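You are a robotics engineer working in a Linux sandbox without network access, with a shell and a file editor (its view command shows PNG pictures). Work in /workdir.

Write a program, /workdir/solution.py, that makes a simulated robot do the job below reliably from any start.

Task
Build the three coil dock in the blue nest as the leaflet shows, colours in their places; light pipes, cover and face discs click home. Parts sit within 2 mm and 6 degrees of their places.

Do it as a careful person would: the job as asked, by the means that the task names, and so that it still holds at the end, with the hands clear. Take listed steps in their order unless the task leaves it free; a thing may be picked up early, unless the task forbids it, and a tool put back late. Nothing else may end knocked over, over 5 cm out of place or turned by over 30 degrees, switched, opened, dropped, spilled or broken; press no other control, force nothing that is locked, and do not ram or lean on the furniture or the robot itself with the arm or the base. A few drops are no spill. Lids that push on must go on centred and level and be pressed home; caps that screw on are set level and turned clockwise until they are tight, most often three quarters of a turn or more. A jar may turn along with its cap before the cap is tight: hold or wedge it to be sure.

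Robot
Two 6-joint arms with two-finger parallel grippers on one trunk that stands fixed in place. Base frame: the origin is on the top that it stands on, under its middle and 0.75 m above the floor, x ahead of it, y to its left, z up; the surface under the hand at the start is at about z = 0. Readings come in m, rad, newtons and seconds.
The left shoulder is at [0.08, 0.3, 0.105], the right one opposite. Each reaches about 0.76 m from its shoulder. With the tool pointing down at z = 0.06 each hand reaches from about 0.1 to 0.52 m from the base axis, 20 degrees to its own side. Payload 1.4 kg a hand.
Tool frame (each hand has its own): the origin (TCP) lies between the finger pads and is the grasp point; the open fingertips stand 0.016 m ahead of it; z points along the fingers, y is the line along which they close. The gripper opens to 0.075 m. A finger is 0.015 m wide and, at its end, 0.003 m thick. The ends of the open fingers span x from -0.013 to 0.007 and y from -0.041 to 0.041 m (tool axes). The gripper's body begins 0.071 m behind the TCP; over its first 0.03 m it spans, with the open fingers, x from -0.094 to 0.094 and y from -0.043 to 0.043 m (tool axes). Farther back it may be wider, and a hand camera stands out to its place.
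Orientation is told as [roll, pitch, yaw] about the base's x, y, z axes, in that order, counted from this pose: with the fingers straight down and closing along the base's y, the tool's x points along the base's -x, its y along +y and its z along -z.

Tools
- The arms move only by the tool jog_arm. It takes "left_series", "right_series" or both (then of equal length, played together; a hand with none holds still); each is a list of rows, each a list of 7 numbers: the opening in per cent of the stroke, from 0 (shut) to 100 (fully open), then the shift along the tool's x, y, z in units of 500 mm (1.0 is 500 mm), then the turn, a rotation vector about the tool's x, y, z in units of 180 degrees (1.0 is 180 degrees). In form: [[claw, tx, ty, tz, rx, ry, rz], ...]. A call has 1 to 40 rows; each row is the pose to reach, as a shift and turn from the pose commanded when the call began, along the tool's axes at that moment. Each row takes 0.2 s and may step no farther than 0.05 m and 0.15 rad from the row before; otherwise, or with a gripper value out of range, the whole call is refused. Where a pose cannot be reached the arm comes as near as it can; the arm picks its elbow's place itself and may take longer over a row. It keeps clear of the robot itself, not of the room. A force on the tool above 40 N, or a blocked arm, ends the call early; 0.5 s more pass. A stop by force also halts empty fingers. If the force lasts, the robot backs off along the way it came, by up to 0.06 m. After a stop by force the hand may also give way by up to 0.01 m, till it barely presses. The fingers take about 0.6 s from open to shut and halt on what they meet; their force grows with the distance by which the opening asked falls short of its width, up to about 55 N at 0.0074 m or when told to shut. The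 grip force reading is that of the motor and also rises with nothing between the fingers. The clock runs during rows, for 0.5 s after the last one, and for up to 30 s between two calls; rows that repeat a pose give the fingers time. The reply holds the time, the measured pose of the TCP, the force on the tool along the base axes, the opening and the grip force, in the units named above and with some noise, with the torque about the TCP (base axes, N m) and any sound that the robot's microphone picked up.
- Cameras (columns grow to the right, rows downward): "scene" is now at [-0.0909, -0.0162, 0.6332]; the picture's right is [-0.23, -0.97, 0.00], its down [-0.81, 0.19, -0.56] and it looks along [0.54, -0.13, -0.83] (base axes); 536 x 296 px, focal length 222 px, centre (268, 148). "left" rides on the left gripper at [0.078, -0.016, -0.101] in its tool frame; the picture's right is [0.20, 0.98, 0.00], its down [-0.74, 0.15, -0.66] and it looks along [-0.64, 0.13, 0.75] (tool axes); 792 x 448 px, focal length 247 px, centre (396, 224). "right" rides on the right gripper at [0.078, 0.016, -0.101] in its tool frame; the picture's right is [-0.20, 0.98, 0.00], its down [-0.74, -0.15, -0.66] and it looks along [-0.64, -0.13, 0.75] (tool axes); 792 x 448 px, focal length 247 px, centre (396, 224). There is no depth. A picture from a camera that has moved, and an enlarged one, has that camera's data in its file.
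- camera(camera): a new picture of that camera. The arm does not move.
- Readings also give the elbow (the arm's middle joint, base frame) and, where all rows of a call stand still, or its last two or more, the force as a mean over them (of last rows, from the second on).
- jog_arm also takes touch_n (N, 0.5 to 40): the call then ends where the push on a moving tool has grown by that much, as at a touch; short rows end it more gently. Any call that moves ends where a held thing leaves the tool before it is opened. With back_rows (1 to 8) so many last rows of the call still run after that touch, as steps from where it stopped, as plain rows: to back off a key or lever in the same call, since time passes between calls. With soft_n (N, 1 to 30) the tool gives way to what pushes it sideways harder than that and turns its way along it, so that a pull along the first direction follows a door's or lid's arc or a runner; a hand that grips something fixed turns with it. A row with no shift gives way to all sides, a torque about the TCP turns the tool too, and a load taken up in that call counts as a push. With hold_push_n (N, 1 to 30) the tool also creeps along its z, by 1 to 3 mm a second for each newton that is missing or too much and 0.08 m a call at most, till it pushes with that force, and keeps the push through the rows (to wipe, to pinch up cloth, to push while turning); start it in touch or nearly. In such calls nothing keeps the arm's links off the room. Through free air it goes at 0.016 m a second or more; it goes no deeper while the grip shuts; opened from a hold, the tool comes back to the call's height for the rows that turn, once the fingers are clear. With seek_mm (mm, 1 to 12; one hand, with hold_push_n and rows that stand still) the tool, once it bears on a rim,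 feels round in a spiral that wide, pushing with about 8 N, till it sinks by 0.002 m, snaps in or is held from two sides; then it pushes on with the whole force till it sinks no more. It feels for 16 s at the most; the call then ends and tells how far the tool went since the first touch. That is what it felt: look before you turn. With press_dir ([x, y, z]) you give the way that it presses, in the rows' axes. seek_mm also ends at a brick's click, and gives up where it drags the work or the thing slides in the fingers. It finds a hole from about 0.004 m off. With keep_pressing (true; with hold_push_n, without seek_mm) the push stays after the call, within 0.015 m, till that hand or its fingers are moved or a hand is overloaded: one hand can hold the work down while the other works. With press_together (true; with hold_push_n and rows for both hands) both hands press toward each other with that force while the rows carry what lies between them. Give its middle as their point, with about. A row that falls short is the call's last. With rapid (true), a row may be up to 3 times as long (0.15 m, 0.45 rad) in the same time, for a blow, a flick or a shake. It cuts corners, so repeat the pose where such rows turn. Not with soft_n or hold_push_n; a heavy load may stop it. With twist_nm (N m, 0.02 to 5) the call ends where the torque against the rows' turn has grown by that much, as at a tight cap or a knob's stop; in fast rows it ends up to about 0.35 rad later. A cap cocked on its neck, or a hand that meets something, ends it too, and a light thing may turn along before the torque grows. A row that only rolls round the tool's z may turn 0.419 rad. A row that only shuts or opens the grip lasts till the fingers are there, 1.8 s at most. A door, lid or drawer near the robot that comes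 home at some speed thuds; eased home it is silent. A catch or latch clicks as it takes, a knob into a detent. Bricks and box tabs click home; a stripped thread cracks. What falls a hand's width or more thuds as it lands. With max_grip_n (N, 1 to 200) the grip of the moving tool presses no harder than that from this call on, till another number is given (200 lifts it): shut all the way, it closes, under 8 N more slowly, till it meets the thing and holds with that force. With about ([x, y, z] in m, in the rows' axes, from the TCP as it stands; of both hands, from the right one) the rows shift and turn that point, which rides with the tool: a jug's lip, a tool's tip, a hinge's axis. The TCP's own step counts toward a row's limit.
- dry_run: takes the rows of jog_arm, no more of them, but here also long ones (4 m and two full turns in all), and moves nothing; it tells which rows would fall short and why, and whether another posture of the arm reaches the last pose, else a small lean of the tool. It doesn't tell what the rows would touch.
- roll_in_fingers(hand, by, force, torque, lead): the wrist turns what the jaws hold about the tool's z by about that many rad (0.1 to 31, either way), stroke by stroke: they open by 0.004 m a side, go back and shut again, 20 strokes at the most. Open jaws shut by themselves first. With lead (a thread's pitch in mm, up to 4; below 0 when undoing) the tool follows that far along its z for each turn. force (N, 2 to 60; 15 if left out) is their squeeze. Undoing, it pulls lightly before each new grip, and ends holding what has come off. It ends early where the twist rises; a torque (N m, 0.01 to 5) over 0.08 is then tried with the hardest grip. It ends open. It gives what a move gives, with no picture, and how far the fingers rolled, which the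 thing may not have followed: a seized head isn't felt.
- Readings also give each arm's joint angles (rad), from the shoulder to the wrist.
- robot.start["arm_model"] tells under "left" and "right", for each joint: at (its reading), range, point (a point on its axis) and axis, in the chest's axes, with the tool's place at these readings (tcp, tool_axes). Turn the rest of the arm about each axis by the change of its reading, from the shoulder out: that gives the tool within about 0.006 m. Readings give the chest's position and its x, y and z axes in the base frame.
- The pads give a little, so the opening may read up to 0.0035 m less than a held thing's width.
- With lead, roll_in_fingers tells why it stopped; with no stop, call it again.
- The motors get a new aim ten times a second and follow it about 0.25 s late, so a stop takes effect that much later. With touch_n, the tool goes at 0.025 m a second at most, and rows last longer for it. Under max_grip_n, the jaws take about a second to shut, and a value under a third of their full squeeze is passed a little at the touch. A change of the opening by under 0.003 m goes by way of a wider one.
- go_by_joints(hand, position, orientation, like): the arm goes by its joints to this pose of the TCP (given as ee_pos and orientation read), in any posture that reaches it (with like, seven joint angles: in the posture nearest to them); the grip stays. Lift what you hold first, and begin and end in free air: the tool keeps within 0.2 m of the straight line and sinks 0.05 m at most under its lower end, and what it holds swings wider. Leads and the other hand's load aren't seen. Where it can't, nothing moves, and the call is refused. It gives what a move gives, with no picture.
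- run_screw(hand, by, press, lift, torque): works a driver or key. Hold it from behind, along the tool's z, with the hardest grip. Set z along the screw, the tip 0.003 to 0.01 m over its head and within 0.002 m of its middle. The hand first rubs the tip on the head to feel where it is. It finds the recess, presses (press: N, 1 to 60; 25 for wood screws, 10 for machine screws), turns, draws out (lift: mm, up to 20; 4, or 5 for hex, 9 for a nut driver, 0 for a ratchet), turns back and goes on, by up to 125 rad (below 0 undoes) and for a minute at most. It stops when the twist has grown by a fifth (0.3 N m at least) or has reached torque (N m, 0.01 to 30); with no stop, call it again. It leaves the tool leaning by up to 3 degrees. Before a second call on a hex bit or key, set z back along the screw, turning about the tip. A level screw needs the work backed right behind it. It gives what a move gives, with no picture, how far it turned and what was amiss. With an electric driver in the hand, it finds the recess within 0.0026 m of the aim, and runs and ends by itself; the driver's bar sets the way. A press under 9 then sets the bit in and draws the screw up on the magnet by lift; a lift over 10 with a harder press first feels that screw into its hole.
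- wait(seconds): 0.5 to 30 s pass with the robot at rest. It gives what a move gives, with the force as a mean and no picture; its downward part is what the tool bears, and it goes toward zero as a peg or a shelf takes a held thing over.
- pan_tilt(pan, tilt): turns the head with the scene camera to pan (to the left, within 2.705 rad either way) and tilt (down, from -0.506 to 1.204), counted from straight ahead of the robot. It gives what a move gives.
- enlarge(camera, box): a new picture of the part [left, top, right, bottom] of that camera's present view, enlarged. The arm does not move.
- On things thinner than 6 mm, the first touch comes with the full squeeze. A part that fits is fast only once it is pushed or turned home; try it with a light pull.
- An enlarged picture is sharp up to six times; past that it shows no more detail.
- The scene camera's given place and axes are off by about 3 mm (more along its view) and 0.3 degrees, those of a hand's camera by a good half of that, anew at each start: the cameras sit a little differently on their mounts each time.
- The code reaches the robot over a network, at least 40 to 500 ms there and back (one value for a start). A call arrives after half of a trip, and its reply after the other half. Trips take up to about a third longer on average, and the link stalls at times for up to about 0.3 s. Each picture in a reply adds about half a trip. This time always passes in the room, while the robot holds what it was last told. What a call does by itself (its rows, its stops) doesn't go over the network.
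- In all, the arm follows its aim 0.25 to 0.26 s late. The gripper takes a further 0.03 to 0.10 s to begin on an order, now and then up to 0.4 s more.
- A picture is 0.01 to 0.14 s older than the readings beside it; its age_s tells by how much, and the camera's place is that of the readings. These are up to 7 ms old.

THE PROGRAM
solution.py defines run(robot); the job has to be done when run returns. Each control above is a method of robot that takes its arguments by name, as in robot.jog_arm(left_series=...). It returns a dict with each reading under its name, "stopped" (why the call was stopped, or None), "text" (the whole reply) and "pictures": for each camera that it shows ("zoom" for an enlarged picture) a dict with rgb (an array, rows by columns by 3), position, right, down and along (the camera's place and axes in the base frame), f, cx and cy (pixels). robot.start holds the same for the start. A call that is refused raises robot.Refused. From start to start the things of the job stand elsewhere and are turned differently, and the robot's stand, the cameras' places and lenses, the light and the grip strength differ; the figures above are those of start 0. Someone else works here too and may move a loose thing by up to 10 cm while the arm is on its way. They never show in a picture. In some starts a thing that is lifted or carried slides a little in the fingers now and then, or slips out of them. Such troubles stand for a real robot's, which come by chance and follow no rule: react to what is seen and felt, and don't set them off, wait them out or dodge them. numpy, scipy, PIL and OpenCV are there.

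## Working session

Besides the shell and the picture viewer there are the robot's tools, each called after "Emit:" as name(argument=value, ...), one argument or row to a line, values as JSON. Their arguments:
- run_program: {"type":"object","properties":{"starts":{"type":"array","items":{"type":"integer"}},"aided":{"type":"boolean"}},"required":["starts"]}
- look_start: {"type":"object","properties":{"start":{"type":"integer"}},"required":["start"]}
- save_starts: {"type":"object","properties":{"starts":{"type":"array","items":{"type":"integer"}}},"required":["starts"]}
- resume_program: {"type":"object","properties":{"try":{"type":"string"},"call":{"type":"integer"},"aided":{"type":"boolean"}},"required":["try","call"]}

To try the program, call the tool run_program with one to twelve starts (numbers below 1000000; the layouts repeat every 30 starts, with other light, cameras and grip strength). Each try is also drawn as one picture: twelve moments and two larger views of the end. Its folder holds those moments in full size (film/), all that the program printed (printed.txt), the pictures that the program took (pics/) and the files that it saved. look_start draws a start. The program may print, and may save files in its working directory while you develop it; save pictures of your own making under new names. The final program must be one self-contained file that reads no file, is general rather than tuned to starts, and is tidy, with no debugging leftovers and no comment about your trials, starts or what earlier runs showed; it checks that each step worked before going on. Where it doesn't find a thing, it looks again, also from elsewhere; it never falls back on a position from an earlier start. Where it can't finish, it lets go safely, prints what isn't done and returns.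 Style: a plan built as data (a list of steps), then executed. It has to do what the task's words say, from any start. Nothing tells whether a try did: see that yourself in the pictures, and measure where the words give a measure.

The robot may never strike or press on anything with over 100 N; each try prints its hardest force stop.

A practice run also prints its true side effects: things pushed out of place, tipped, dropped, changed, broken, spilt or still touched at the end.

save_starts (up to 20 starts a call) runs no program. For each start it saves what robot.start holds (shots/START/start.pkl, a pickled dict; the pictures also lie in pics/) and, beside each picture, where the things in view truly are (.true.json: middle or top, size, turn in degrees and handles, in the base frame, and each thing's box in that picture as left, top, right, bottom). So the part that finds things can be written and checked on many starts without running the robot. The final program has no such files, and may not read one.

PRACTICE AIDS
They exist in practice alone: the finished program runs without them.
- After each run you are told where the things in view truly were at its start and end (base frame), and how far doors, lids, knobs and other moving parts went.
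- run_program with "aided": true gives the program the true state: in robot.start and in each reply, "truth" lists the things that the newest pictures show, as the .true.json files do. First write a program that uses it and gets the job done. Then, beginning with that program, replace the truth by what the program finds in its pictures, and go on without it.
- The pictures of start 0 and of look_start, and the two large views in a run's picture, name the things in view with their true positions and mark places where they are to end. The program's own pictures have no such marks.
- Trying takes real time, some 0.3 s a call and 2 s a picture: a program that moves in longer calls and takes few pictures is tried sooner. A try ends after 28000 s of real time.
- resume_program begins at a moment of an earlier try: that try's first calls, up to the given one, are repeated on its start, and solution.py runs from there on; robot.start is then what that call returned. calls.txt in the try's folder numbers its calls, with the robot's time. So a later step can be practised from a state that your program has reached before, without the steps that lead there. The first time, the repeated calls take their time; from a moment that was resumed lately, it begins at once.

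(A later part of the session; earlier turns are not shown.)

```bash
cd /workdir && cat src/30_arm.py src/40_belief.py src/50_robot.py
```

```text
# ---------------------------------------------------------------- the arms' kinematics

HANDS = ("left", "right")
SIDE = {"left": 1, "right": -1}
TOOL_DOWN = np.diag([-1.0, 1.0, -1.0])
UPPER_ARM, FOREARM, FOREARM_BEND, WRIST = 0.264, 0.2522, 0.2402, 0.074
WRIST_TO_TOOL = np.array([0.044, 0.0, 0.1664])
JOINT_LOW = np.array([-2.583, -1.535, 0.035, -1.535, 0.035, -2.059])
JOINT_HIGH = np.array([3.019, 2.059, 3.054, 1.535, 3.106, 2.059])


def column(hand):
    return np.array([0.06, 0.3 * SIDE[hand], 0.105])


def linkage(hand, q):
    """The tool's pose, and each joint's axis and a point on it."""
    side = SIDE[hand]
    forearm = FOREARM * np.array([-np.sin(FOREARM_BEND), 0, np.cos(FOREARM_BEND)])
    chain = [(column(hand), (0, 0, -side), q[0]), ((0.02, 0, 0), (0, 1, 0), q[1]),
             ((0, 0, UPPER_ARM), (0, 1, 0), q[2]), (forearm, (0, 1, 0), q[3] - np.pi),
             ((0, 0, -WRIST), (side, 0, 0), q[4] - np.pi / 2), ((0, 0, 0), (0, 0, side), q[5])]
    frame, axes, points = np.eye(4), [], []
    for offset, axis, angle in chain:
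        frame = frame @ pose(turn(angle * np.array(axis, float)), offset)
        axes.append(frame[:3, :3] @ axis)
        points.append(frame[:3, 3])
    return frame @ pose(TOOL_DOWN) @ pose(None, WRIST_TO_TOOL), np.array(axes), np.array(points)


def forward(hand, q):
    return linkage(hand, q)[0]


def joints_for(hand, tool):
    """Joint angles for a tool pose, elbow up; None if the arm is too short."""
    side, rotation = SIDE[hand], tool[:3, :3]
    wrist = tool[:3, 3] - rotation @ WRIST_TO_TOOL - column(hand)
    bearing = np.arctan2(wrist[1], wrist[0])
    local = turn_z(-bearing) @ rotation
    swing, pitch = np.arcsin(local[1, 2]), np.arctan2(-local[0, 2], -local[2, 2])
    roll = yaw_of((turn_y(pitch) @ turn_x(swing) @ TOOL_DOWN).T @ local)
    out = np.hypot(wrist[0], wrist[1]) - 0.02 + WRIST * np.sin(pitch)
    rise = wrist[2] + WRIST * np.cos(pitch)
    cosine = (out ** 2 + rise ** 2 - UPPER_ARM ** 2 - FOREARM ** 2) / (2 * UPPER_ARM * FOREARM)
    if abs(cosine) > 1:
        return None
    bend = np.arccos(cosine)
    shoulder = np.arctan2(out, rise) - np.arctan2(FOREARM * np.sin(bend), UPPER_ARM + FOREARM * cosine)
    elbow = bend + FOREARM_BEND
    return np.array([-side * bearing, shoulder, elbow, pitch + np.pi - shoulder - elbow,
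                     np.pi / 2 + side * swing, -side * roll])


def read_pose(reply, hand):
    rotation = Rotation.from_euler("xyz", reply[hand + "_orientation"]).as_matrix()
    return pose(rotation @ TOOL_DOWN, reply[hand + "_ee_pos"])



# ---------------------------------------------------------------- what is known, and how well

class Belief:
    """A Kalman filter over the errors of the arms, of the head and of the things' poses.

    Terms are (item, matrix) pairs: the sum of each item's error times its matrix.
    """

    def __init__(self):
        self.slots, self.spread = {}, np.zeros((0, 0))

    def matrix(self, terms, rows=6):
        out = np.zeros((rows, len(self.spread)))
        for item, matrix in terms:
            out[:, self.slots[item]] += matrix
        return out

    def spread_of(self, terms):
        matrix = self.matrix(terms)
        return matrix @ self.spread @ matrix.T

    def renew(self, item, spread, terms=()):
        """From now on the item's error is the terms, and a fresh error of that spread."""
        if item not in self.slots:
            self.slots[item] = slice(len(self.spread), len(self.spread) + len(spread))
            self.spread = np.pad(self.spread, (0, len(spread)))
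        slot, matrix = self.slots[item], self.matrix(terms, len(spread))
        shared = matrix @ self.spread
        self.spread[slot], self.spread[:, slot] = shared, shared.T
        self.spread[slot, slot] = shared @ matrix.T + spread

    def forget(self, item):
        gone = np.arange(len(self.spread))[self.slots.pop(item)]
        self.spread = np.delete(np.delete(self.spread, gone, 0), gone, 1)
        for other, slot in self.slots.items():
            if slot.start > gone[0]:
                self.slots[other] = slice(slot.start - len(gone), slot.stop - len(gone))

    def loosen(self, item, spread):
        self.renew(item, spread, [(item, np.eye(len(spread)))])

    def learn(self, terms, spread, fit):
        """Takes in a fit of what the terms stand for, made with that spread as its prior."""
        gain = np.linalg.solve(spread, self.matrix(terms) @ self.spread).T
        left = np.linalg.inv(np.linalg.inv(spread) + fit.information)
        self.spread -= gain @ (spread - left) @ gain.T
        self.spread = (self.spread + self.spread.T) / 2
        step = gain @ fit.step
        for item, slot in self.slots.items():
            item.correct(step[slot])


class Thing:
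    """Something on the bench. While an arm holds it, its pose is in that tool's frame."""

    def __init__(self, kind, where):
        self.kind, self.shape, self.pose, self.holder = kind, kind.shape, where, None

    @property
    def place(self):
        return self.holder.tool @ self.pose if self.holder else self.pose

    def correct(self, step):
        self.pose = moved(self.pose, step)


def twin(where, near, period):
    """The pose that looks like where, given the period, and is turned most like near."""
    off = yaw_of(inverse(where) @ near)
    return where @ level(0, 0, 0, off - wrapped(off, period) if period else off)


# ---------------------------------------------------------------- the robot

STROKE = 0.075
JOINT_STIFFNESS = np.array([190.0, 260.0, 215.0, 20.0, 20.0, 10.0])
JOINT_FRICTION = np.array([4.0, 3.5, 5.0, 6.5, 4.0, 6.0]) * 1e-3
JOINT_ERROR = np.array([17.0, 17.0, 17.0, 28.0, 33.0, 35.0]) * 1e-3
POSTURE_ERROR = np.array([3.0, 3.5, 3.0, 3.5, 3.5, 3.5]) * 1e-3
SHOULDER_SAG, COLUMN_PLAY = 0.014, 0.002


class Link:
    """Calls the robot, and keeps its newest readings."""

    def __init__(self, robot):
        self.robot, self.reading = robot, robot.start

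    def call(self, control, **arguments):
        try:
            reply = getattr(self.robot, control)(**arguments)
        except self.robot.Refused as refusal:
            raise Trouble(f"{control} was refused: {refusal}") from refusal
        if "left_ee_pos" in reply:
            self.reading = reply
        return reply


class Eye:
    """A camera. Its pose is known up to errors that the belief estimates."""

    def __init__(self, link, name):
        self.link, self.name = link, name
        self.lens = Picture(link.reading["pictures"][name])

    def enlarge(self, middle, zoom):
        half = self.lens.size / zoom / 2
        middle = np.clip(middle, half, self.lens.size - half)
        box = np.rint(np.r_[middle - half, middle + half]).astype(int).tolist()
        return Picture(self.link.call("enlarge", camera=self.name, box=box)["pictures"]["zoom"])

    def picture(self, points=None):
        """The whole view, or the sharpest picture that shows the points."""
        if points is not None:
            pixels = np.clip(self.lens.project(apply(inverse(self.camera), points)), 0, self.lens.size)
            zoom = min(6.0, *(self.lens.size / (np.ptp(pixels, axis=0) + 4)))
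            if zoom > 1.1:
                return self.enlarge((pixels.min(0) + pixels.max(0)) / 2, zoom)
        return Picture(self.link.call("camera", camera=self.name)["pictures"][self.name])

    def tiles(self, points):
        """Enlarged pictures that together show all the points in view."""
        zoom = int(np.ceil(650 / self.lens.f))
        pixels = self.lens.project(apply(inverse(self.camera), points))
        cells = np.unique((pixels[self.lens.inside(pixels)] * zoom / self.lens.size).astype(int), axis=0)
        return [self.enlarge((cell + 0.5) * self.lens.size / zoom, 0.95 * zoom) for cell in cells]


class Head(Eye):
    def __init__(self, link, belief):
        super().__init__(link, "scene")
        self.belief, self.error, self.told = belief, np.eye(4), self.lens.pose
        belief.renew(self, spread_of(0.4 * DEG, 0.4 * DEG, 4 * MM, 6 * MM))

    @property
    def camera(self):
        return self.told @ self.error

    def correct(self, step):
        self.error = moved(self.error, step)

    def pull(self, place):
        return -carry_steps(inverse(self.camera) @ place)

    def turn_to(self, pan, tilt):
        self.link.call("pan_tilt", pan=float(pan), tilt=float(tilt))
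        self.told = self.picture().pose
        self.belief.loosen(self, spread_of(0.1 * DEG, 0.1 * DEG, 0.5 * MM, 0.5 * MM))


class Arm(Eye):
    """An arm and its hand's camera. Poses and joint angles are the true ones, as far as known."""

    def __init__(self, link, belief, hand):
        super().__init__(link, hand)
        self.belief, self.held, self.oriented = belief, None, False
        self.aim, self.aim_known = read_pose(link.reading, hand), False
        self.mount = inverse(self.aim) @ self.lens.pose
        self.opening = STROKE
        self.errors, self.play = np.zeros((2, 6)), 0.0
        self.errors[0, 1] = SHOULDER_SAG
        self.friction, self.bias = JOINT_FRICTION.copy(), np.zeros(6)
        belief.renew(self, np.diag(np.r_[JOINT_ERROR, POSTURE_ERROR] ** 2))

    def read(self, what):
        return self.link.reading[f"{self.name}_{what}"]

    @property
    def motors(self):
        angles = joints_for(self.name, read_pose(self.link.reading, self.name))
        return np.delete(self.read("joint angles"), 2) if angles is None else angles

    @property
    def offsets(self):
        return self.errors.sum(0) + np.r_[self.play, np.zeros(5)]

    @property
    def joints(self):
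        return self.motors + self.offsets

    @property
    def tool(self):
        return forward(self.name, self.joints)

    @property
    def camera(self):
        return self.tool @ self.mount

    def correct(self, step):
        self.errors += step.reshape(2, 6)

    def pull(self, place):
        """How the errors of this arm change the pose in which it sees something at that place."""
        _, axes, points = linkage(self.name, self.joints)
        back = place[:3, :3].T
        return -np.tile(np.vstack([back @ axes.T, back @ np.cross(axes, place[:3, 3] - points).T]), 2)

    def calibrate(self):
        """Finds how the camera sits on the hand from the outline of the open fingers."""
        self.set_opening(STROKE)
        guess = inverse(self.mount)
        carry = carry_steps(guess)
        spread = carry @ spread_of(0.17 * DEG, 0.17 * DEG, 1.7 * MM, 1.7 * MM) @ carry.T
        outline = finger_outline(self.read("gripper_width") / 2 / MM)
        fit = Fitter([self.enlarge(self.lens.centre, 2.2)], outline).refine(guess, spread, 2 * MM)
        if fit.support > 0.7:
            self.mount = inverse(fit.pose)
        return fit.support > 0.7

    def send(self, aims, **options):
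        """Commands poses in the frame of the readings, one row each."""
        for first in range(0, len(aims), 40):
            steps = [step_between(self.aim, aim) for aim in aims[first:first + 40]]
            rows = [[100 * self.opening / STROKE, *(step[3:] / 0.5), *(step[:3] / np.pi)]
                    for step in steps]
            reply = self.link.call("jog_arm", **{self.name + "_series": np.array(rows).tolist()},
                                   **options)
            self.aim = aims[first + len(rows) - 1]
            if reply["stopped"] or "out of reach" in reply["text"]:
                self.aim, self.aim_known = read_pose(reply, self.name), False
                break
        return reply

    def set_opening(self, opening, **options):
        self.opening = min(opening, STROKE)
        return self.send([self.aim] * 2, **options)

    def renew_aim(self):
        """After a stop the commanded pose is unknown; in free air it can be set afresh."""
        if not self.aim_known:
            angles = Rotation.from_matrix(self.aim[:3, :3] @ TOOL_DOWN).as_euler("xyz")
            self.link.call("go_by_joints", hand=self.name, position=self.aim[:3, 3].tolist(),
                           orientation=angles.tolist())
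            self.aim_known = True

    def follow(self, path, push=0.0, free=True, **options):
        """Moves through joint angles, a row each, leading each joint by its friction.

        The last rows build up a push (newtons, downward) at the tool's point.
        """
        before, motors = self.joints, self.motors
        path = np.array(path)
        ways, aims, play = np.zeros(6), [], self.play
        for here, there in zip([before, *path], path):
            ways = np.where(np.abs(there - here) > 1e-4, np.sign(there - here), ways)
            ways[np.abs(there - before) < 4e-4] = 0
            play = -ways[0] * COLUMN_PLAY if ways[0] else play
            lead = self.bias + ways * self.friction
            aims.append(there - self.errors.sum(0) - np.r_[play, np.zeros(5)] + lead)
        tool, axes, points = linkage(self.name, path[-1])
        bend = -push * np.cross(axes, tool[:3, 3] - points)[:, 2] / JOINT_STIFFNESS
        aims += [aims[-1] + share * bend for share in ((0.4, 0.8, 1, 1, 1) if push else (0,))]
        reply = self.send([forward(self.name, np.clip(aim, JOINT_LOW, JOINT_HIGH)) for aim in aims],
                          **options)
        turned = self.motors - motors
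        self.play = np.clip(self.play - turned[0], -COLUMN_PLAY, COLUMN_PLAY)
        if ways[0] and abs(turned[0]) > 4 * COLUMN_PLAY:
            self.play = play
        self.drift(turned)
        if free and self.aim_known:
            miss = np.where((ways != 0) & (turned * ways > 1e-3), aims[-1] - self.motors - lead, 0)
            self.bias += 0.2 * miss
            self.friction = np.clip(self.friction + 0.2 * ways * miss, 0.5 * JOINT_FRICTION,
                                    3 * JOINT_FRICTION)
        return reply

    def drift(self, turned):
        """The errors that go with the posture fade as the arm moves, and new ones come."""
        keep = np.exp(-np.linalg.norm(turned[1:]) / 0.6)
        fresh = POSTURE_ERROR ** 2 * (1 - keep ** 2) + 0.3e-3 ** 2
        fresh[0] += min(abs(turned[0]), 0.7 * COLUMN_PLAY) ** 2
        self.errors[1] *= keep
        self.belief.renew(self, np.diag(np.r_[np.zeros(6), fresh]),
                          [(self, np.diag(np.repeat([1, keep], 6)))])

    def line(self, goal, pace=8 * MM, **options):
        """Takes the tool straight to a pose, at so much a row, slowing toward the end."""
        start = self.tool
        step = step_between(start, goal)
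        rows = 1 + int(1.4 * max(np.linalg.norm(step[3:]) / pace, np.linalg.norm(step[:3]) / 0.06))
        shares = np.sin(np.pi / 2 * np.arange(1, rows + 2) / (rows + 1))
        path = [joints_for(self.name, moved(start, share * step)) for share in shares]
        if any(joints is None for joints in path):
            raise Trouble("a straight move is out of reach")
        return self.follow(path, **options)

    def travel(self, corners):
        """Goes through free air by way of joint angles, speeding up and slowing down gently."""
        corners = np.array([self.joints, *corners])
        lengths = np.abs(np.diff(corners, axis=0)) / (0.05, 0.05, 0.06, 0.08, 0.08, 0.1)
        along = np.r_[0, np.cumsum(np.linalg.norm(lengths, axis=1) + 1e-6)]
        rows = 3 + int(1.3 * along[-1])
        times = np.arange(1, rows + 1) / rows
        spots = along[-1] * (times - 0.3 * np.sin(WHOLE * times) / WHOLE)
        self.renew_aim()
        reply = self.follow(np.array([np.interp(spots, along, angles) for angles in corners.T]).T)
        if not self.aim_known:
            raise Trouble(f"the {self.name} arm was stopped on its way: {reply['stopped']}")
```

```bash
cd /workdir && cat src/60_room.py src/70_scene.py
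```

```text
# ---------------------------------------------------------------- keeping clear of things

SPARE = 5 * MM
PITCHES = np.radians([0, 8, -8, 15, -15, 22, -22, 28, 34, -30])
PARKED = np.array([0.0, -0.7, 1.55, 0.6, np.pi / 2, 1.4])
PAD = np.array([(x, 0, z) for x in np.linspace(-10.5, 5, 32) for z in np.linspace(-6, 16.5, 46)])
FINGER_BALLS = np.array([(x, y, z, radius) for z, y, radius, xs in (
    (14.8, 1.5, 1.7, (-9, -5, -1, 3.5)), (10, 2, 2.4, (-10, -5.5, -1, 4)), (3, 2.5, 3.5, (-13, -5, 3)),
    (-6, 3, 4.5, (-19, -9, 2)), (-16, 4.5, 6, (-24, -12, 1)), (-30, 7.5, 9, (-32, -17, -2)),
    (-50, 12, 14, (-42, -24, -6))) for x in xs])
BODY_BALLS = np.array([(x, y, -88, 24) for x in (-72, -44, -14) for y in (-34, 0, 34)]
                      + [(-44, 0, -125, 36), (-44, 0, -166, 40), (15, 0, -122, 14), (45, 0, -112, 18)])


Carry = namedtuple("Carry", "cost arm grip grasp source target")


def above(frame, height):
    return frame @ level(0, 0, height)


def hover_of(thing, grip):
    """How far above its grasp the hand first stops to look at a part."""
    return (thing.kind.size[2] - grip.tips + 22) * MM


def grasp_pose(grip, yaw, pitch):
    """The tool's pose in a part's frame, leaning about the line along which the fingers close."""
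    rotation = turn_y(-pitch) @ TOOL_DOWN
    pad = PAD @ rotation.T
    rise = grip.tips - pad[:, 2].min()
    touching = (pad[:, 2] + rise <= grip.top) & (pad[:, 2] + rise >= 0)
    return level(grip.x * MM, 0, 0, yaw) @ pose(rotation, np.r_[-pad[touching, 0].mean(), 0, rise] * MM)


def hand_balls(arm, opening):
    """Balls (x, y, z, radius) that fill the hand, in the tool's frame: the fingers come first."""
    finger = FINGER_BALLS * MM + (0, opening / 2, 0, 0)
    return np.vstack([finger, finger * (1, -1, 1, 1), BODY_BALLS * MM, np.r_[arm.mount[:3, 3], 18 * MM]])


def part_balls(kind, where):
    """Points on the underside and the top of a part."""
    length, width, height = np.array(kind.size) * MM
    xs, ys = np.linspace(-length, length, 3 + int(length / 0.012)), np.linspace(-width, width, 3)
    points = [(x, y, z) for x in xs for y in ys for z in (0, height)]
    return np.c_[apply(where, points), np.zeros(len(points))]


def placed_balls(where, balls):
    return np.c_[apply(where, balls[:, :3]), balls[:, 3]]


def arm_balls(hand, joints):
    """The tool's pose, and balls that fill the upper arm (the first five), forearm and wrist."""
    tool, axes, points = linkage(hand, joints)
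    shares = np.linspace(0, 1, 5)[:, None]
    middles = np.vstack([points[1] + shares * (points[2] - points[1]),
                         points[2] + shares[1:] * (points[3] - points[2]),
                         points[4] + 0.045 * SIDE[hand] * axes[4]])
    return tool, np.c_[middles, [0.042] * 4 + [0.06] + [0.045] * 4 + [0.04]]


def ball_gap(a, b):
    return (np.linalg.norm(a[:, None, :3] - b[:, :3], axis=2) - a[:, 3:] - b[:, 3]).min()


def shaded(point, eye, balls):
    """Whether one of the balls stands between a point and the eye."""
    ray = eye - point
    nearest = point + ((balls[:, :3] - point) @ ray / (ray @ ray)).clip(0, 1)[:, None] * ray
    return (np.linalg.norm(balls[:, :3] - nearest, axis=1) < balls[:, 3]).any()


def robot_stand():
    s = Shape()
    s.drum(0, 0, 60, 0, 40)
    s.drum(0, 0, 25, 0, 700)
    for y in (-300, 300):
        s.drum(60, y, 42, 0, 90)
        s.box(15, 95, y - 102, y + 102, 0, 5)
    return s


class Room:
    """Plans grasps and ways that keep an arm, and what it holds, clear of everything else."""

    def __init__(self, arms, things):
        self.arms, self.things = arms, things
        self.fixtures = [(robot_stand(), np.eye(4))]

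    def fence(self, low, high):
        """Keeps the arms over the bench: there may be walls beside it and machines behind it."""
        s, (_, right), (far, left) = Shape(), low / MM, high / MM
        s.box(far - 20, 2000, -2000, 2000, 0, 2000)
        s.box(-2000, 2000, -2000, right - 70, 0, 2000)
        s.box(-2000, 2000, left + 70, 2000, 0, 2000)
        self.fixtures[1:] = [(s, np.eye(4))]

    def gaps(self, balls, ignore=()):
        """How far each ball stays from the bench and from all that lies on it."""
        gap = balls[:, 2].copy()
        lying = [(t.shape, t.pose) for t in self.things if not t.holder and t not in ignore]
        for shape, where in self.fixtures + lying:
            local = apply(inverse(where), balls[:, :3])
            outside = np.maximum(shape.bounds[0] - local, local - shape.bounds[1]).max(1)
            near = outside < balls[:, 3] + 0.04
            if near.any():
                gap[near] = np.minimum(gap[near], shape.distances(local[near]))
        return gap - balls[:, 3]

    def body_gap(self, arm, path, carried, ignore=()):
        """The least gap of the arm's links and of balls that its tool carries, along a path."""
        least, moving = np.inf, []
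        for joints in path:
            tool, links = arm_balls(arm.name, joints)
            balls = placed_balls(tool, carried)
            least = min(least, ball_gap(balls, links[:5]))
            moving += [balls, links[3:]]
        moving = np.vstack(moving)
        for other in self.arms:
            if other is not arm:
                least = min(least, ball_gap(moving, arm_balls(other.name, PARKED)[1]))
        return min(least, self.gaps(moving, ignore).min())

    @staticmethod
    def reach(arm, tool, margin=0.04):
        """Joint angles for a tool pose, if it is well within reach."""
        joints = joints_for(arm.name, tool)
        if joints is None or joints[2] < FOREARM_BEND + 8 * margin:
            return None
        if np.linalg.norm(apply(tool, -WRIST_TO_TOOL)[:2] - column(arm.name)[:2]) < 0.05:
            return None
        motors = joints - arm.errors[0]
        return joints if (np.minimum(motors - JOINT_LOW, JOINT_HIGH - motors) > margin).all() else None

    def raised(self, arm, joints, height):
        """The arm with its tool so much higher, leaning outward if it must."""
        tool, axes, _ = linkage(arm.name, joints)
        for lean in np.arange(0, 0.9, 0.05):
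            higher = pose(turn(-lean * axes[1]) @ tool[:3, :3], tool[:3, 3] + height * UP)
            if (found := self.reach(arm, higher, 0.02)) is not None:
                return found
        return joints

    def way(self, arm, goal):
        """Corners of a way to the goal's joint angles: up, over, and down."""
        start, carried = arm.joints, hand_balls(arm, STROKE)
        if arm.held:
            carried = np.vstack([hand_balls(arm, arm.read("gripper_width")),
                                 part_balls(arm.held.kind, arm.held.pose)])

        def gap(a, b):
            count = 2 + int(np.abs(b - a).max() / 0.04)
            return self.body_gap(arm, np.linspace(a, b, count), carried)

        def lifts(joints):
            """Higher and higher postures over these joint angles that come no nearer to anything."""
            found, least = [joints], min(gap(joints, joints) - 2 * MM, 10 * MM)
            for height in (0.02, 0.04, 0.07, 0.11):
                higher = self.raised(arm, joints, height)
                found.append(higher if gap(joints, higher) > least else found[-1])
            return found

        ups, downs, random = lifts(start), lifts(goal), np.random.default_rng(0)
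        heights = [(i, j) for i in range(5) for j in range(5)]
        for margin in (15 * MM, 7 * MM):
            starts = {i for i, up in enumerate(ups) if gap(up, up) > margin}
            ends = {j for j, down in enumerate(downs) if gap(down, down) > margin}
            pairs = sorted(((i, j) for i, j in heights if i in starts and j in ends), key=sum)
            for i, j in pairs:
                if gap(ups[i], downs[j]) > margin:
                    return [ups[i], downs[j], goal]
            for trial in range(150 if pairs else 0):
                i, j = pairs[random.integers(len(pairs))]
                vias = self.detour(arm, ups[i], downs[j], random, 0.3 + trial / 100)
                legs = [ups[i], *vias, downs[j]]
                if vias and all(gap(a, b) > margin for a, b in zip(legs, legs[1:])):
                    return legs + [goal]
        raise Trouble(f"the {arm.name} arm has no free way")

    def detour(self, arm, start, goal, random, boldness):
        """Two postures between start and goal, drawn in toward the arm's column or higher up."""
        vias, pull, rise = [], random.uniform(0, 0.2) * boldness, random.uniform(0, 0.1) * boldness
        for share in np.sort(random.uniform(-0.2, 1.2, 2).clip(0, 1)):
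            joints = start + share * (goal - start)
            joints[5] = start[5] + random.uniform(-0.3, 1.3) * (goal[5] - start[5])
            tool, axes, _ = linkage(arm.name, joints)
            drawn_in = joints_for(arm.name, shifted(tool, -pull * np.cross(axes[1], UP)))
            if drawn_in is None:
                return []
            vias.append(self.raised(arm, drawn_in, rise))
        inside = all(self.reach(arm, forward(arm.name, joints), 0.02) is not None for joints in vias)
        return vias if inside else []

    def lookout(self, arm, point):
        """A tool pose from which the hand's camera sees a point well, or None."""
        options = []
        for yaw, pitch, distance in itertools.product(np.arange(0, WHOLE, 15 * DEG), (-0.4, -0.2, 0, 0.2, 0.4),
                                                      (0.27, 0.33, 0.4)):
            tool = pose(turn_z(yaw) @ turn_y(-pitch) @ TOOL_DOWN)
            tool[:3, 3] = point - apply(tool @ arm.mount, (0, -0.35 * distance, 0.94 * distance))
            if (joints := self.reach(arm, tool, 0.08)) is not None:
                options.append((abs(pitch) + 4 * distance + 0.4 * abs(joints[5]), joints))
        for _, joints in sorted(options, key=lambda option: option[0]):
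            tool, links = arm_balls(arm.name, joints)
            if (not shaded(point, apply(tool, arm.mount[:3, 3]), links[:9])
                    and self.body_gap(arm, [joints], hand_balls(arm, STROKE)) > 0.025):
                return tool
        return None

    def stance_cost(self, arm, thing, frame, grip, grasp, rise):
        """How awkward it is to have the hand at a part in that frame, and up to rise above it."""
        tools = [above(frame, height) @ grasp for height in (0, rise / 3, rise)]
        path = [self.reach(arm, tool) for tool in tools[::2]]
        if path[0] is None or path[1] is None:
            return np.inf
        fingers, body = np.split(hand_balls(arm, grip.width * MM + 2 * SPARE), [2 * len(FINGER_BALLS)])
        finger_gap = self.gaps(np.vstack([placed_balls(tool, fingers) for tool in tools]), [thing]).min()
        body_gap = min(self.body_gap(arm, path, body, [thing]),
                       (thing.shape.distances(apply(grasp, body[:, :3])) - body[:, 3]).min())
        if finger_gap < -0.5 * MM or body_gap < 4 * MM:
            return np.inf
        slack = np.minimum(path - JOINT_LOW, JOINT_HIGH - path).min()
        stretch = min(path[0][2], path[1][2]) - FOREARM_BEND
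        return (2 * np.exp(-finger_gap / (2 * MM)) + 2 * np.exp(-body_gap / (10 * MM))
                + 0.5 * np.exp(-slack / 0.08) + 3 * np.exp(-stretch / 0.3) + 0.05 * abs(path[0][5]))

    def carry(self, thing, source, target, rise, pitches=PITCHES):
        """The handiest way for one arm to take a part from one frame to another, or None."""
        best = None
        for pitch, grip, arm in itertools.product(pitches, thing.kind.grips, self.arms):
            base = grip.cost + 2.5 * (pitch / 0.5) ** 2
            if best and base >= best.cost:
                continue
            yaws = np.arange(0, WHOLE - 0.01, grip.period or 15 * DEG)
            grasps = [grasp_pose(grip, yaw, pitch) for yaw in yaws]
            takes = [self.stance_cost(arm, thing, source, grip, g, hover_of(thing, grip)) for g in grasps]
            if min(takes) == np.inf:
                continue
            puts = [self.stance_cost(arm, thing, target, grip, g, rise) for g in grasps]
            for i, j in itertools.product(range(len(yaws)), repeat=2):
                cost, period = base + takes[i] + puts[j], thing.kind.period
                alike = not period or abs(wrapped(yaws[j] - yaws[i], period)) < 0.01
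                if alike and cost < (best.cost if best else np.inf):
                    best = Carry(cost, arm, grip, grasps[i], source,
                                 target @ level(0, 0, 0, yaws[j] - yaws[i]))
        return best


# ---------------------------------------------------------------- finding and following the things

BENCH_POINTS = lattice(np.arange(0, 0.73, 0.02), np.arange(-0.8, 0.81, 0.02), [0])
HEAD_VIEWS = (0.62, 0.98), (-0.62, 0.98)


def fit_noise(shape, view):
    """How far a fit may be off although it lies on the edges."""
    ray = view[:3, :3].T @ view[:3, 3]
    angle = 0.25 * MM / shape.span()
    noise = spread_of(angle + 0.05 * DEG, angle, 0.1 * MM, 0.1 * MM)
    noise[3:, 3:] += np.outer(ray, ray) * (0.6 * angle + 0.002) ** 2
    return noise


def first_doubt(kind, where, eye):
    """How far a thing may be from where its colours put it."""
    tilt, height = {FLOOR: (8, 7), LEAFLET: (1.5, 4), NEST: (0.1, 0.3)}.get(
        kind, (1.5, 5) if kind.shelf else (0.3, 0.4))
    yaw = 2.5 if kind.period == WHOLE else 12 if kind.period or kind is SINK else 0.1
    spread = spread_of(tilt * DEG, yaw * DEG, (12 if kind is LEAFLET else 2.5) * MM, 0)
    spread[1, 1] = min(spread[1, 1], (3 * DEG) ** 2)
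    ray = apply(inverse(where), eye)
    spread[3:, 3:] += np.outer(ray, ray) * (height * MM / ray[2]) ** 2
    return spread


class Scene:
    """Knows what lies where, and takes the cameras to where they can see it."""

    def __init__(self, robot):
        self.link, self.belief = Link(robot), Belief()
        self.head = Head(self.link, self.belief)
        self.arms = [Arm(self.link, self.belief, hand) for hand in HANDS]
        self.things, self.charts = [], []
        self.room = Room(self.arms, self.things)
        self.wanted = Counter([NEST, LEAFLET] + [step.kind for step in PLAN])

    @property
    def dock(self):
        return self.all_of(NEST)[0]

    def all_of(self, kind):
        return [thing for thing in self.things if thing.kind is kind]

    def missing(self):
        return self.wanted - Counter(thing.kind for thing in self.things)

    def forget(self, thing):
        self.things.remove(thing)
        self.belief.forget(thing)

    # ---- looking

    def fitter(self, eye, pictures, thing):
        """A fitter that knows what may stand between the eye and the thing."""
        camera, place = eye.camera, thing.place
        solids = [(t.shape, t.place) for t in self.things if t is not thing] + self.room.fixtures[:1]
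        if eye is not self.head:
            solids.append((finger_solids(eye.read("gripper_width") / 2 / MM), eye.tool))
        points = apply(place, np.vstack(thing.shape.edges)[::3, :3])
        blinds = [(shape, inverse(camera) @ where) for shape, where in solids if shape.hides(
            apply(inverse(where), points), apply(inverse(where), camera[:3, 3]), 8 * MM).any()]
        return Fitter(pictures, thing.shape, blinds)

    def expect(self, eye, thing):
        """Where the eye should see a thing, the errors that bear on that, and their spread."""
        view = inverse(eye.camera) @ thing.place
        terms = [(thing, np.eye(6))] + ([] if thing.holder else [(eye, eye.pull(thing.place))])
        return view, terms, self.belief.spread_of(terms) + fit_noise(thing.shape, view)

    def sight(self, eye, pictures, thing, doubt=None, least=0.55):
        """Fits a thing where it is expected, or else within the doubt, and learns from the fit."""
        view, terms, spread = self.expect(eye, thing)
        fitter = self.fitter(eye, pictures, thing)
        fit = fitter.locate(view, spread)
        if doubt is not None and fit.support < 0.85:
            wider = fitter.locate(view, spread + doubt)
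            if wider.support > max(fit.support + 0.06, least):
                self.belief.loosen(thing, doubt)
                fit, spread = wider, spread + doubt
        if fit.support < least or fit.count < 15:
            return None
        self.belief.learn(terms, spread, fit)
        return fit

    def look(self, arm, thing, margin, doubt=None):
        """Takes a picture of one thing, with so much room round it, and fits it."""
        picture = arm.picture(apply(thing.place, thing.shape.corners(margin)))
        return self.sight(arm, [picture], thing, doubt)

    # ---- searching

    def vacant(self, eye, kind, where):
        """Whether a thing could lie there: no known thing does, and the eye can see the spot."""
        middle, camera = where[:3, 3] + kind.size[2] * MM * UP, eye.camera[:3, 3]
        balls = np.vstack([arm_balls(arm.name, arm.joints)[1][:9] for arm in self.arms])
        for thing in self.things:
            spot, origin = apply(inverse(thing.place), [middle, camera])
            reach = (np.array(thing.kind.size[:2]) + 4) * MM
            beneath = thing.kind is not LEAFLET and (np.abs(spot[:2]) < reach).all()
            if thing.shape.hides(spot[None], origin, 3 * MM)[0] or beneath and thing.kind is not NEST:
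                return False
        return kind.size[0] > 100 or not shaded(middle, camera, balls * (1, 1, 1, 0.8))

    def try_out(self, eye, pictures, kind, where):
        """A thing of that kind near there, and how well its outline fits."""
        thing = Thing(kind, where)
        self.belief.renew(thing, first_doubt(kind, where, eye.camera[:3, 3]))
        self.belief.loosen(thing, np.diag([0, 0, 0, 1, 1, 0]) * 0)
        view, _, spread = self.expect(eye, thing)
        fit = self.fitter(eye, pictures, thing).locate(view, spread)
        self.belief.forget(thing)
        return fit.support * (fit.count > 40) - 0.01 * where[1, 0]

    def scan(self, eye, pictures):
        """Looks through pictures taken from one place for the things that are missing."""
        if self.all_of(NEST):
            self.sight(eye, pictures, self.dock)
        chart = Chart(pictures, eye.camera)
        for kind in sorted(self.missing(), key=lambda kind: (kind is not NEST, -kind.size[0])):
            places = (w for w in chart.search(kind.looks, kind.period, kind.shelf * MM) if self.vacant(eye, kind, w))
            trials = [(self.try_out(eye, pictures, kind, where), where)
                      for where in itertools.islice(places, 3 if kind.size[0] > 100 else 8)]
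            self.trials(kind, trials)
            for merit, where in sorted(trials, key=lambda trial: -trial[0]):
                if merit > 0.72 and self.missing()[kind] and self.vacant(eye, kind, where):
                    self.admit(eye, pictures, kind, where)
        return chart

    def admit(self, eye, pictures, kind, where):
        thing = Thing(kind, where)
        slide = np.diag([0, 0, 1, 1, 1, 0]) @ -eye.pull(where)
        self.belief.renew(thing, first_doubt(kind, where, eye.camera[:3, 3]), [(eye, slide)])
        self.things.append(thing)
        if not self.sight(eye, pictures, thing):
            self.forget(thing)
```

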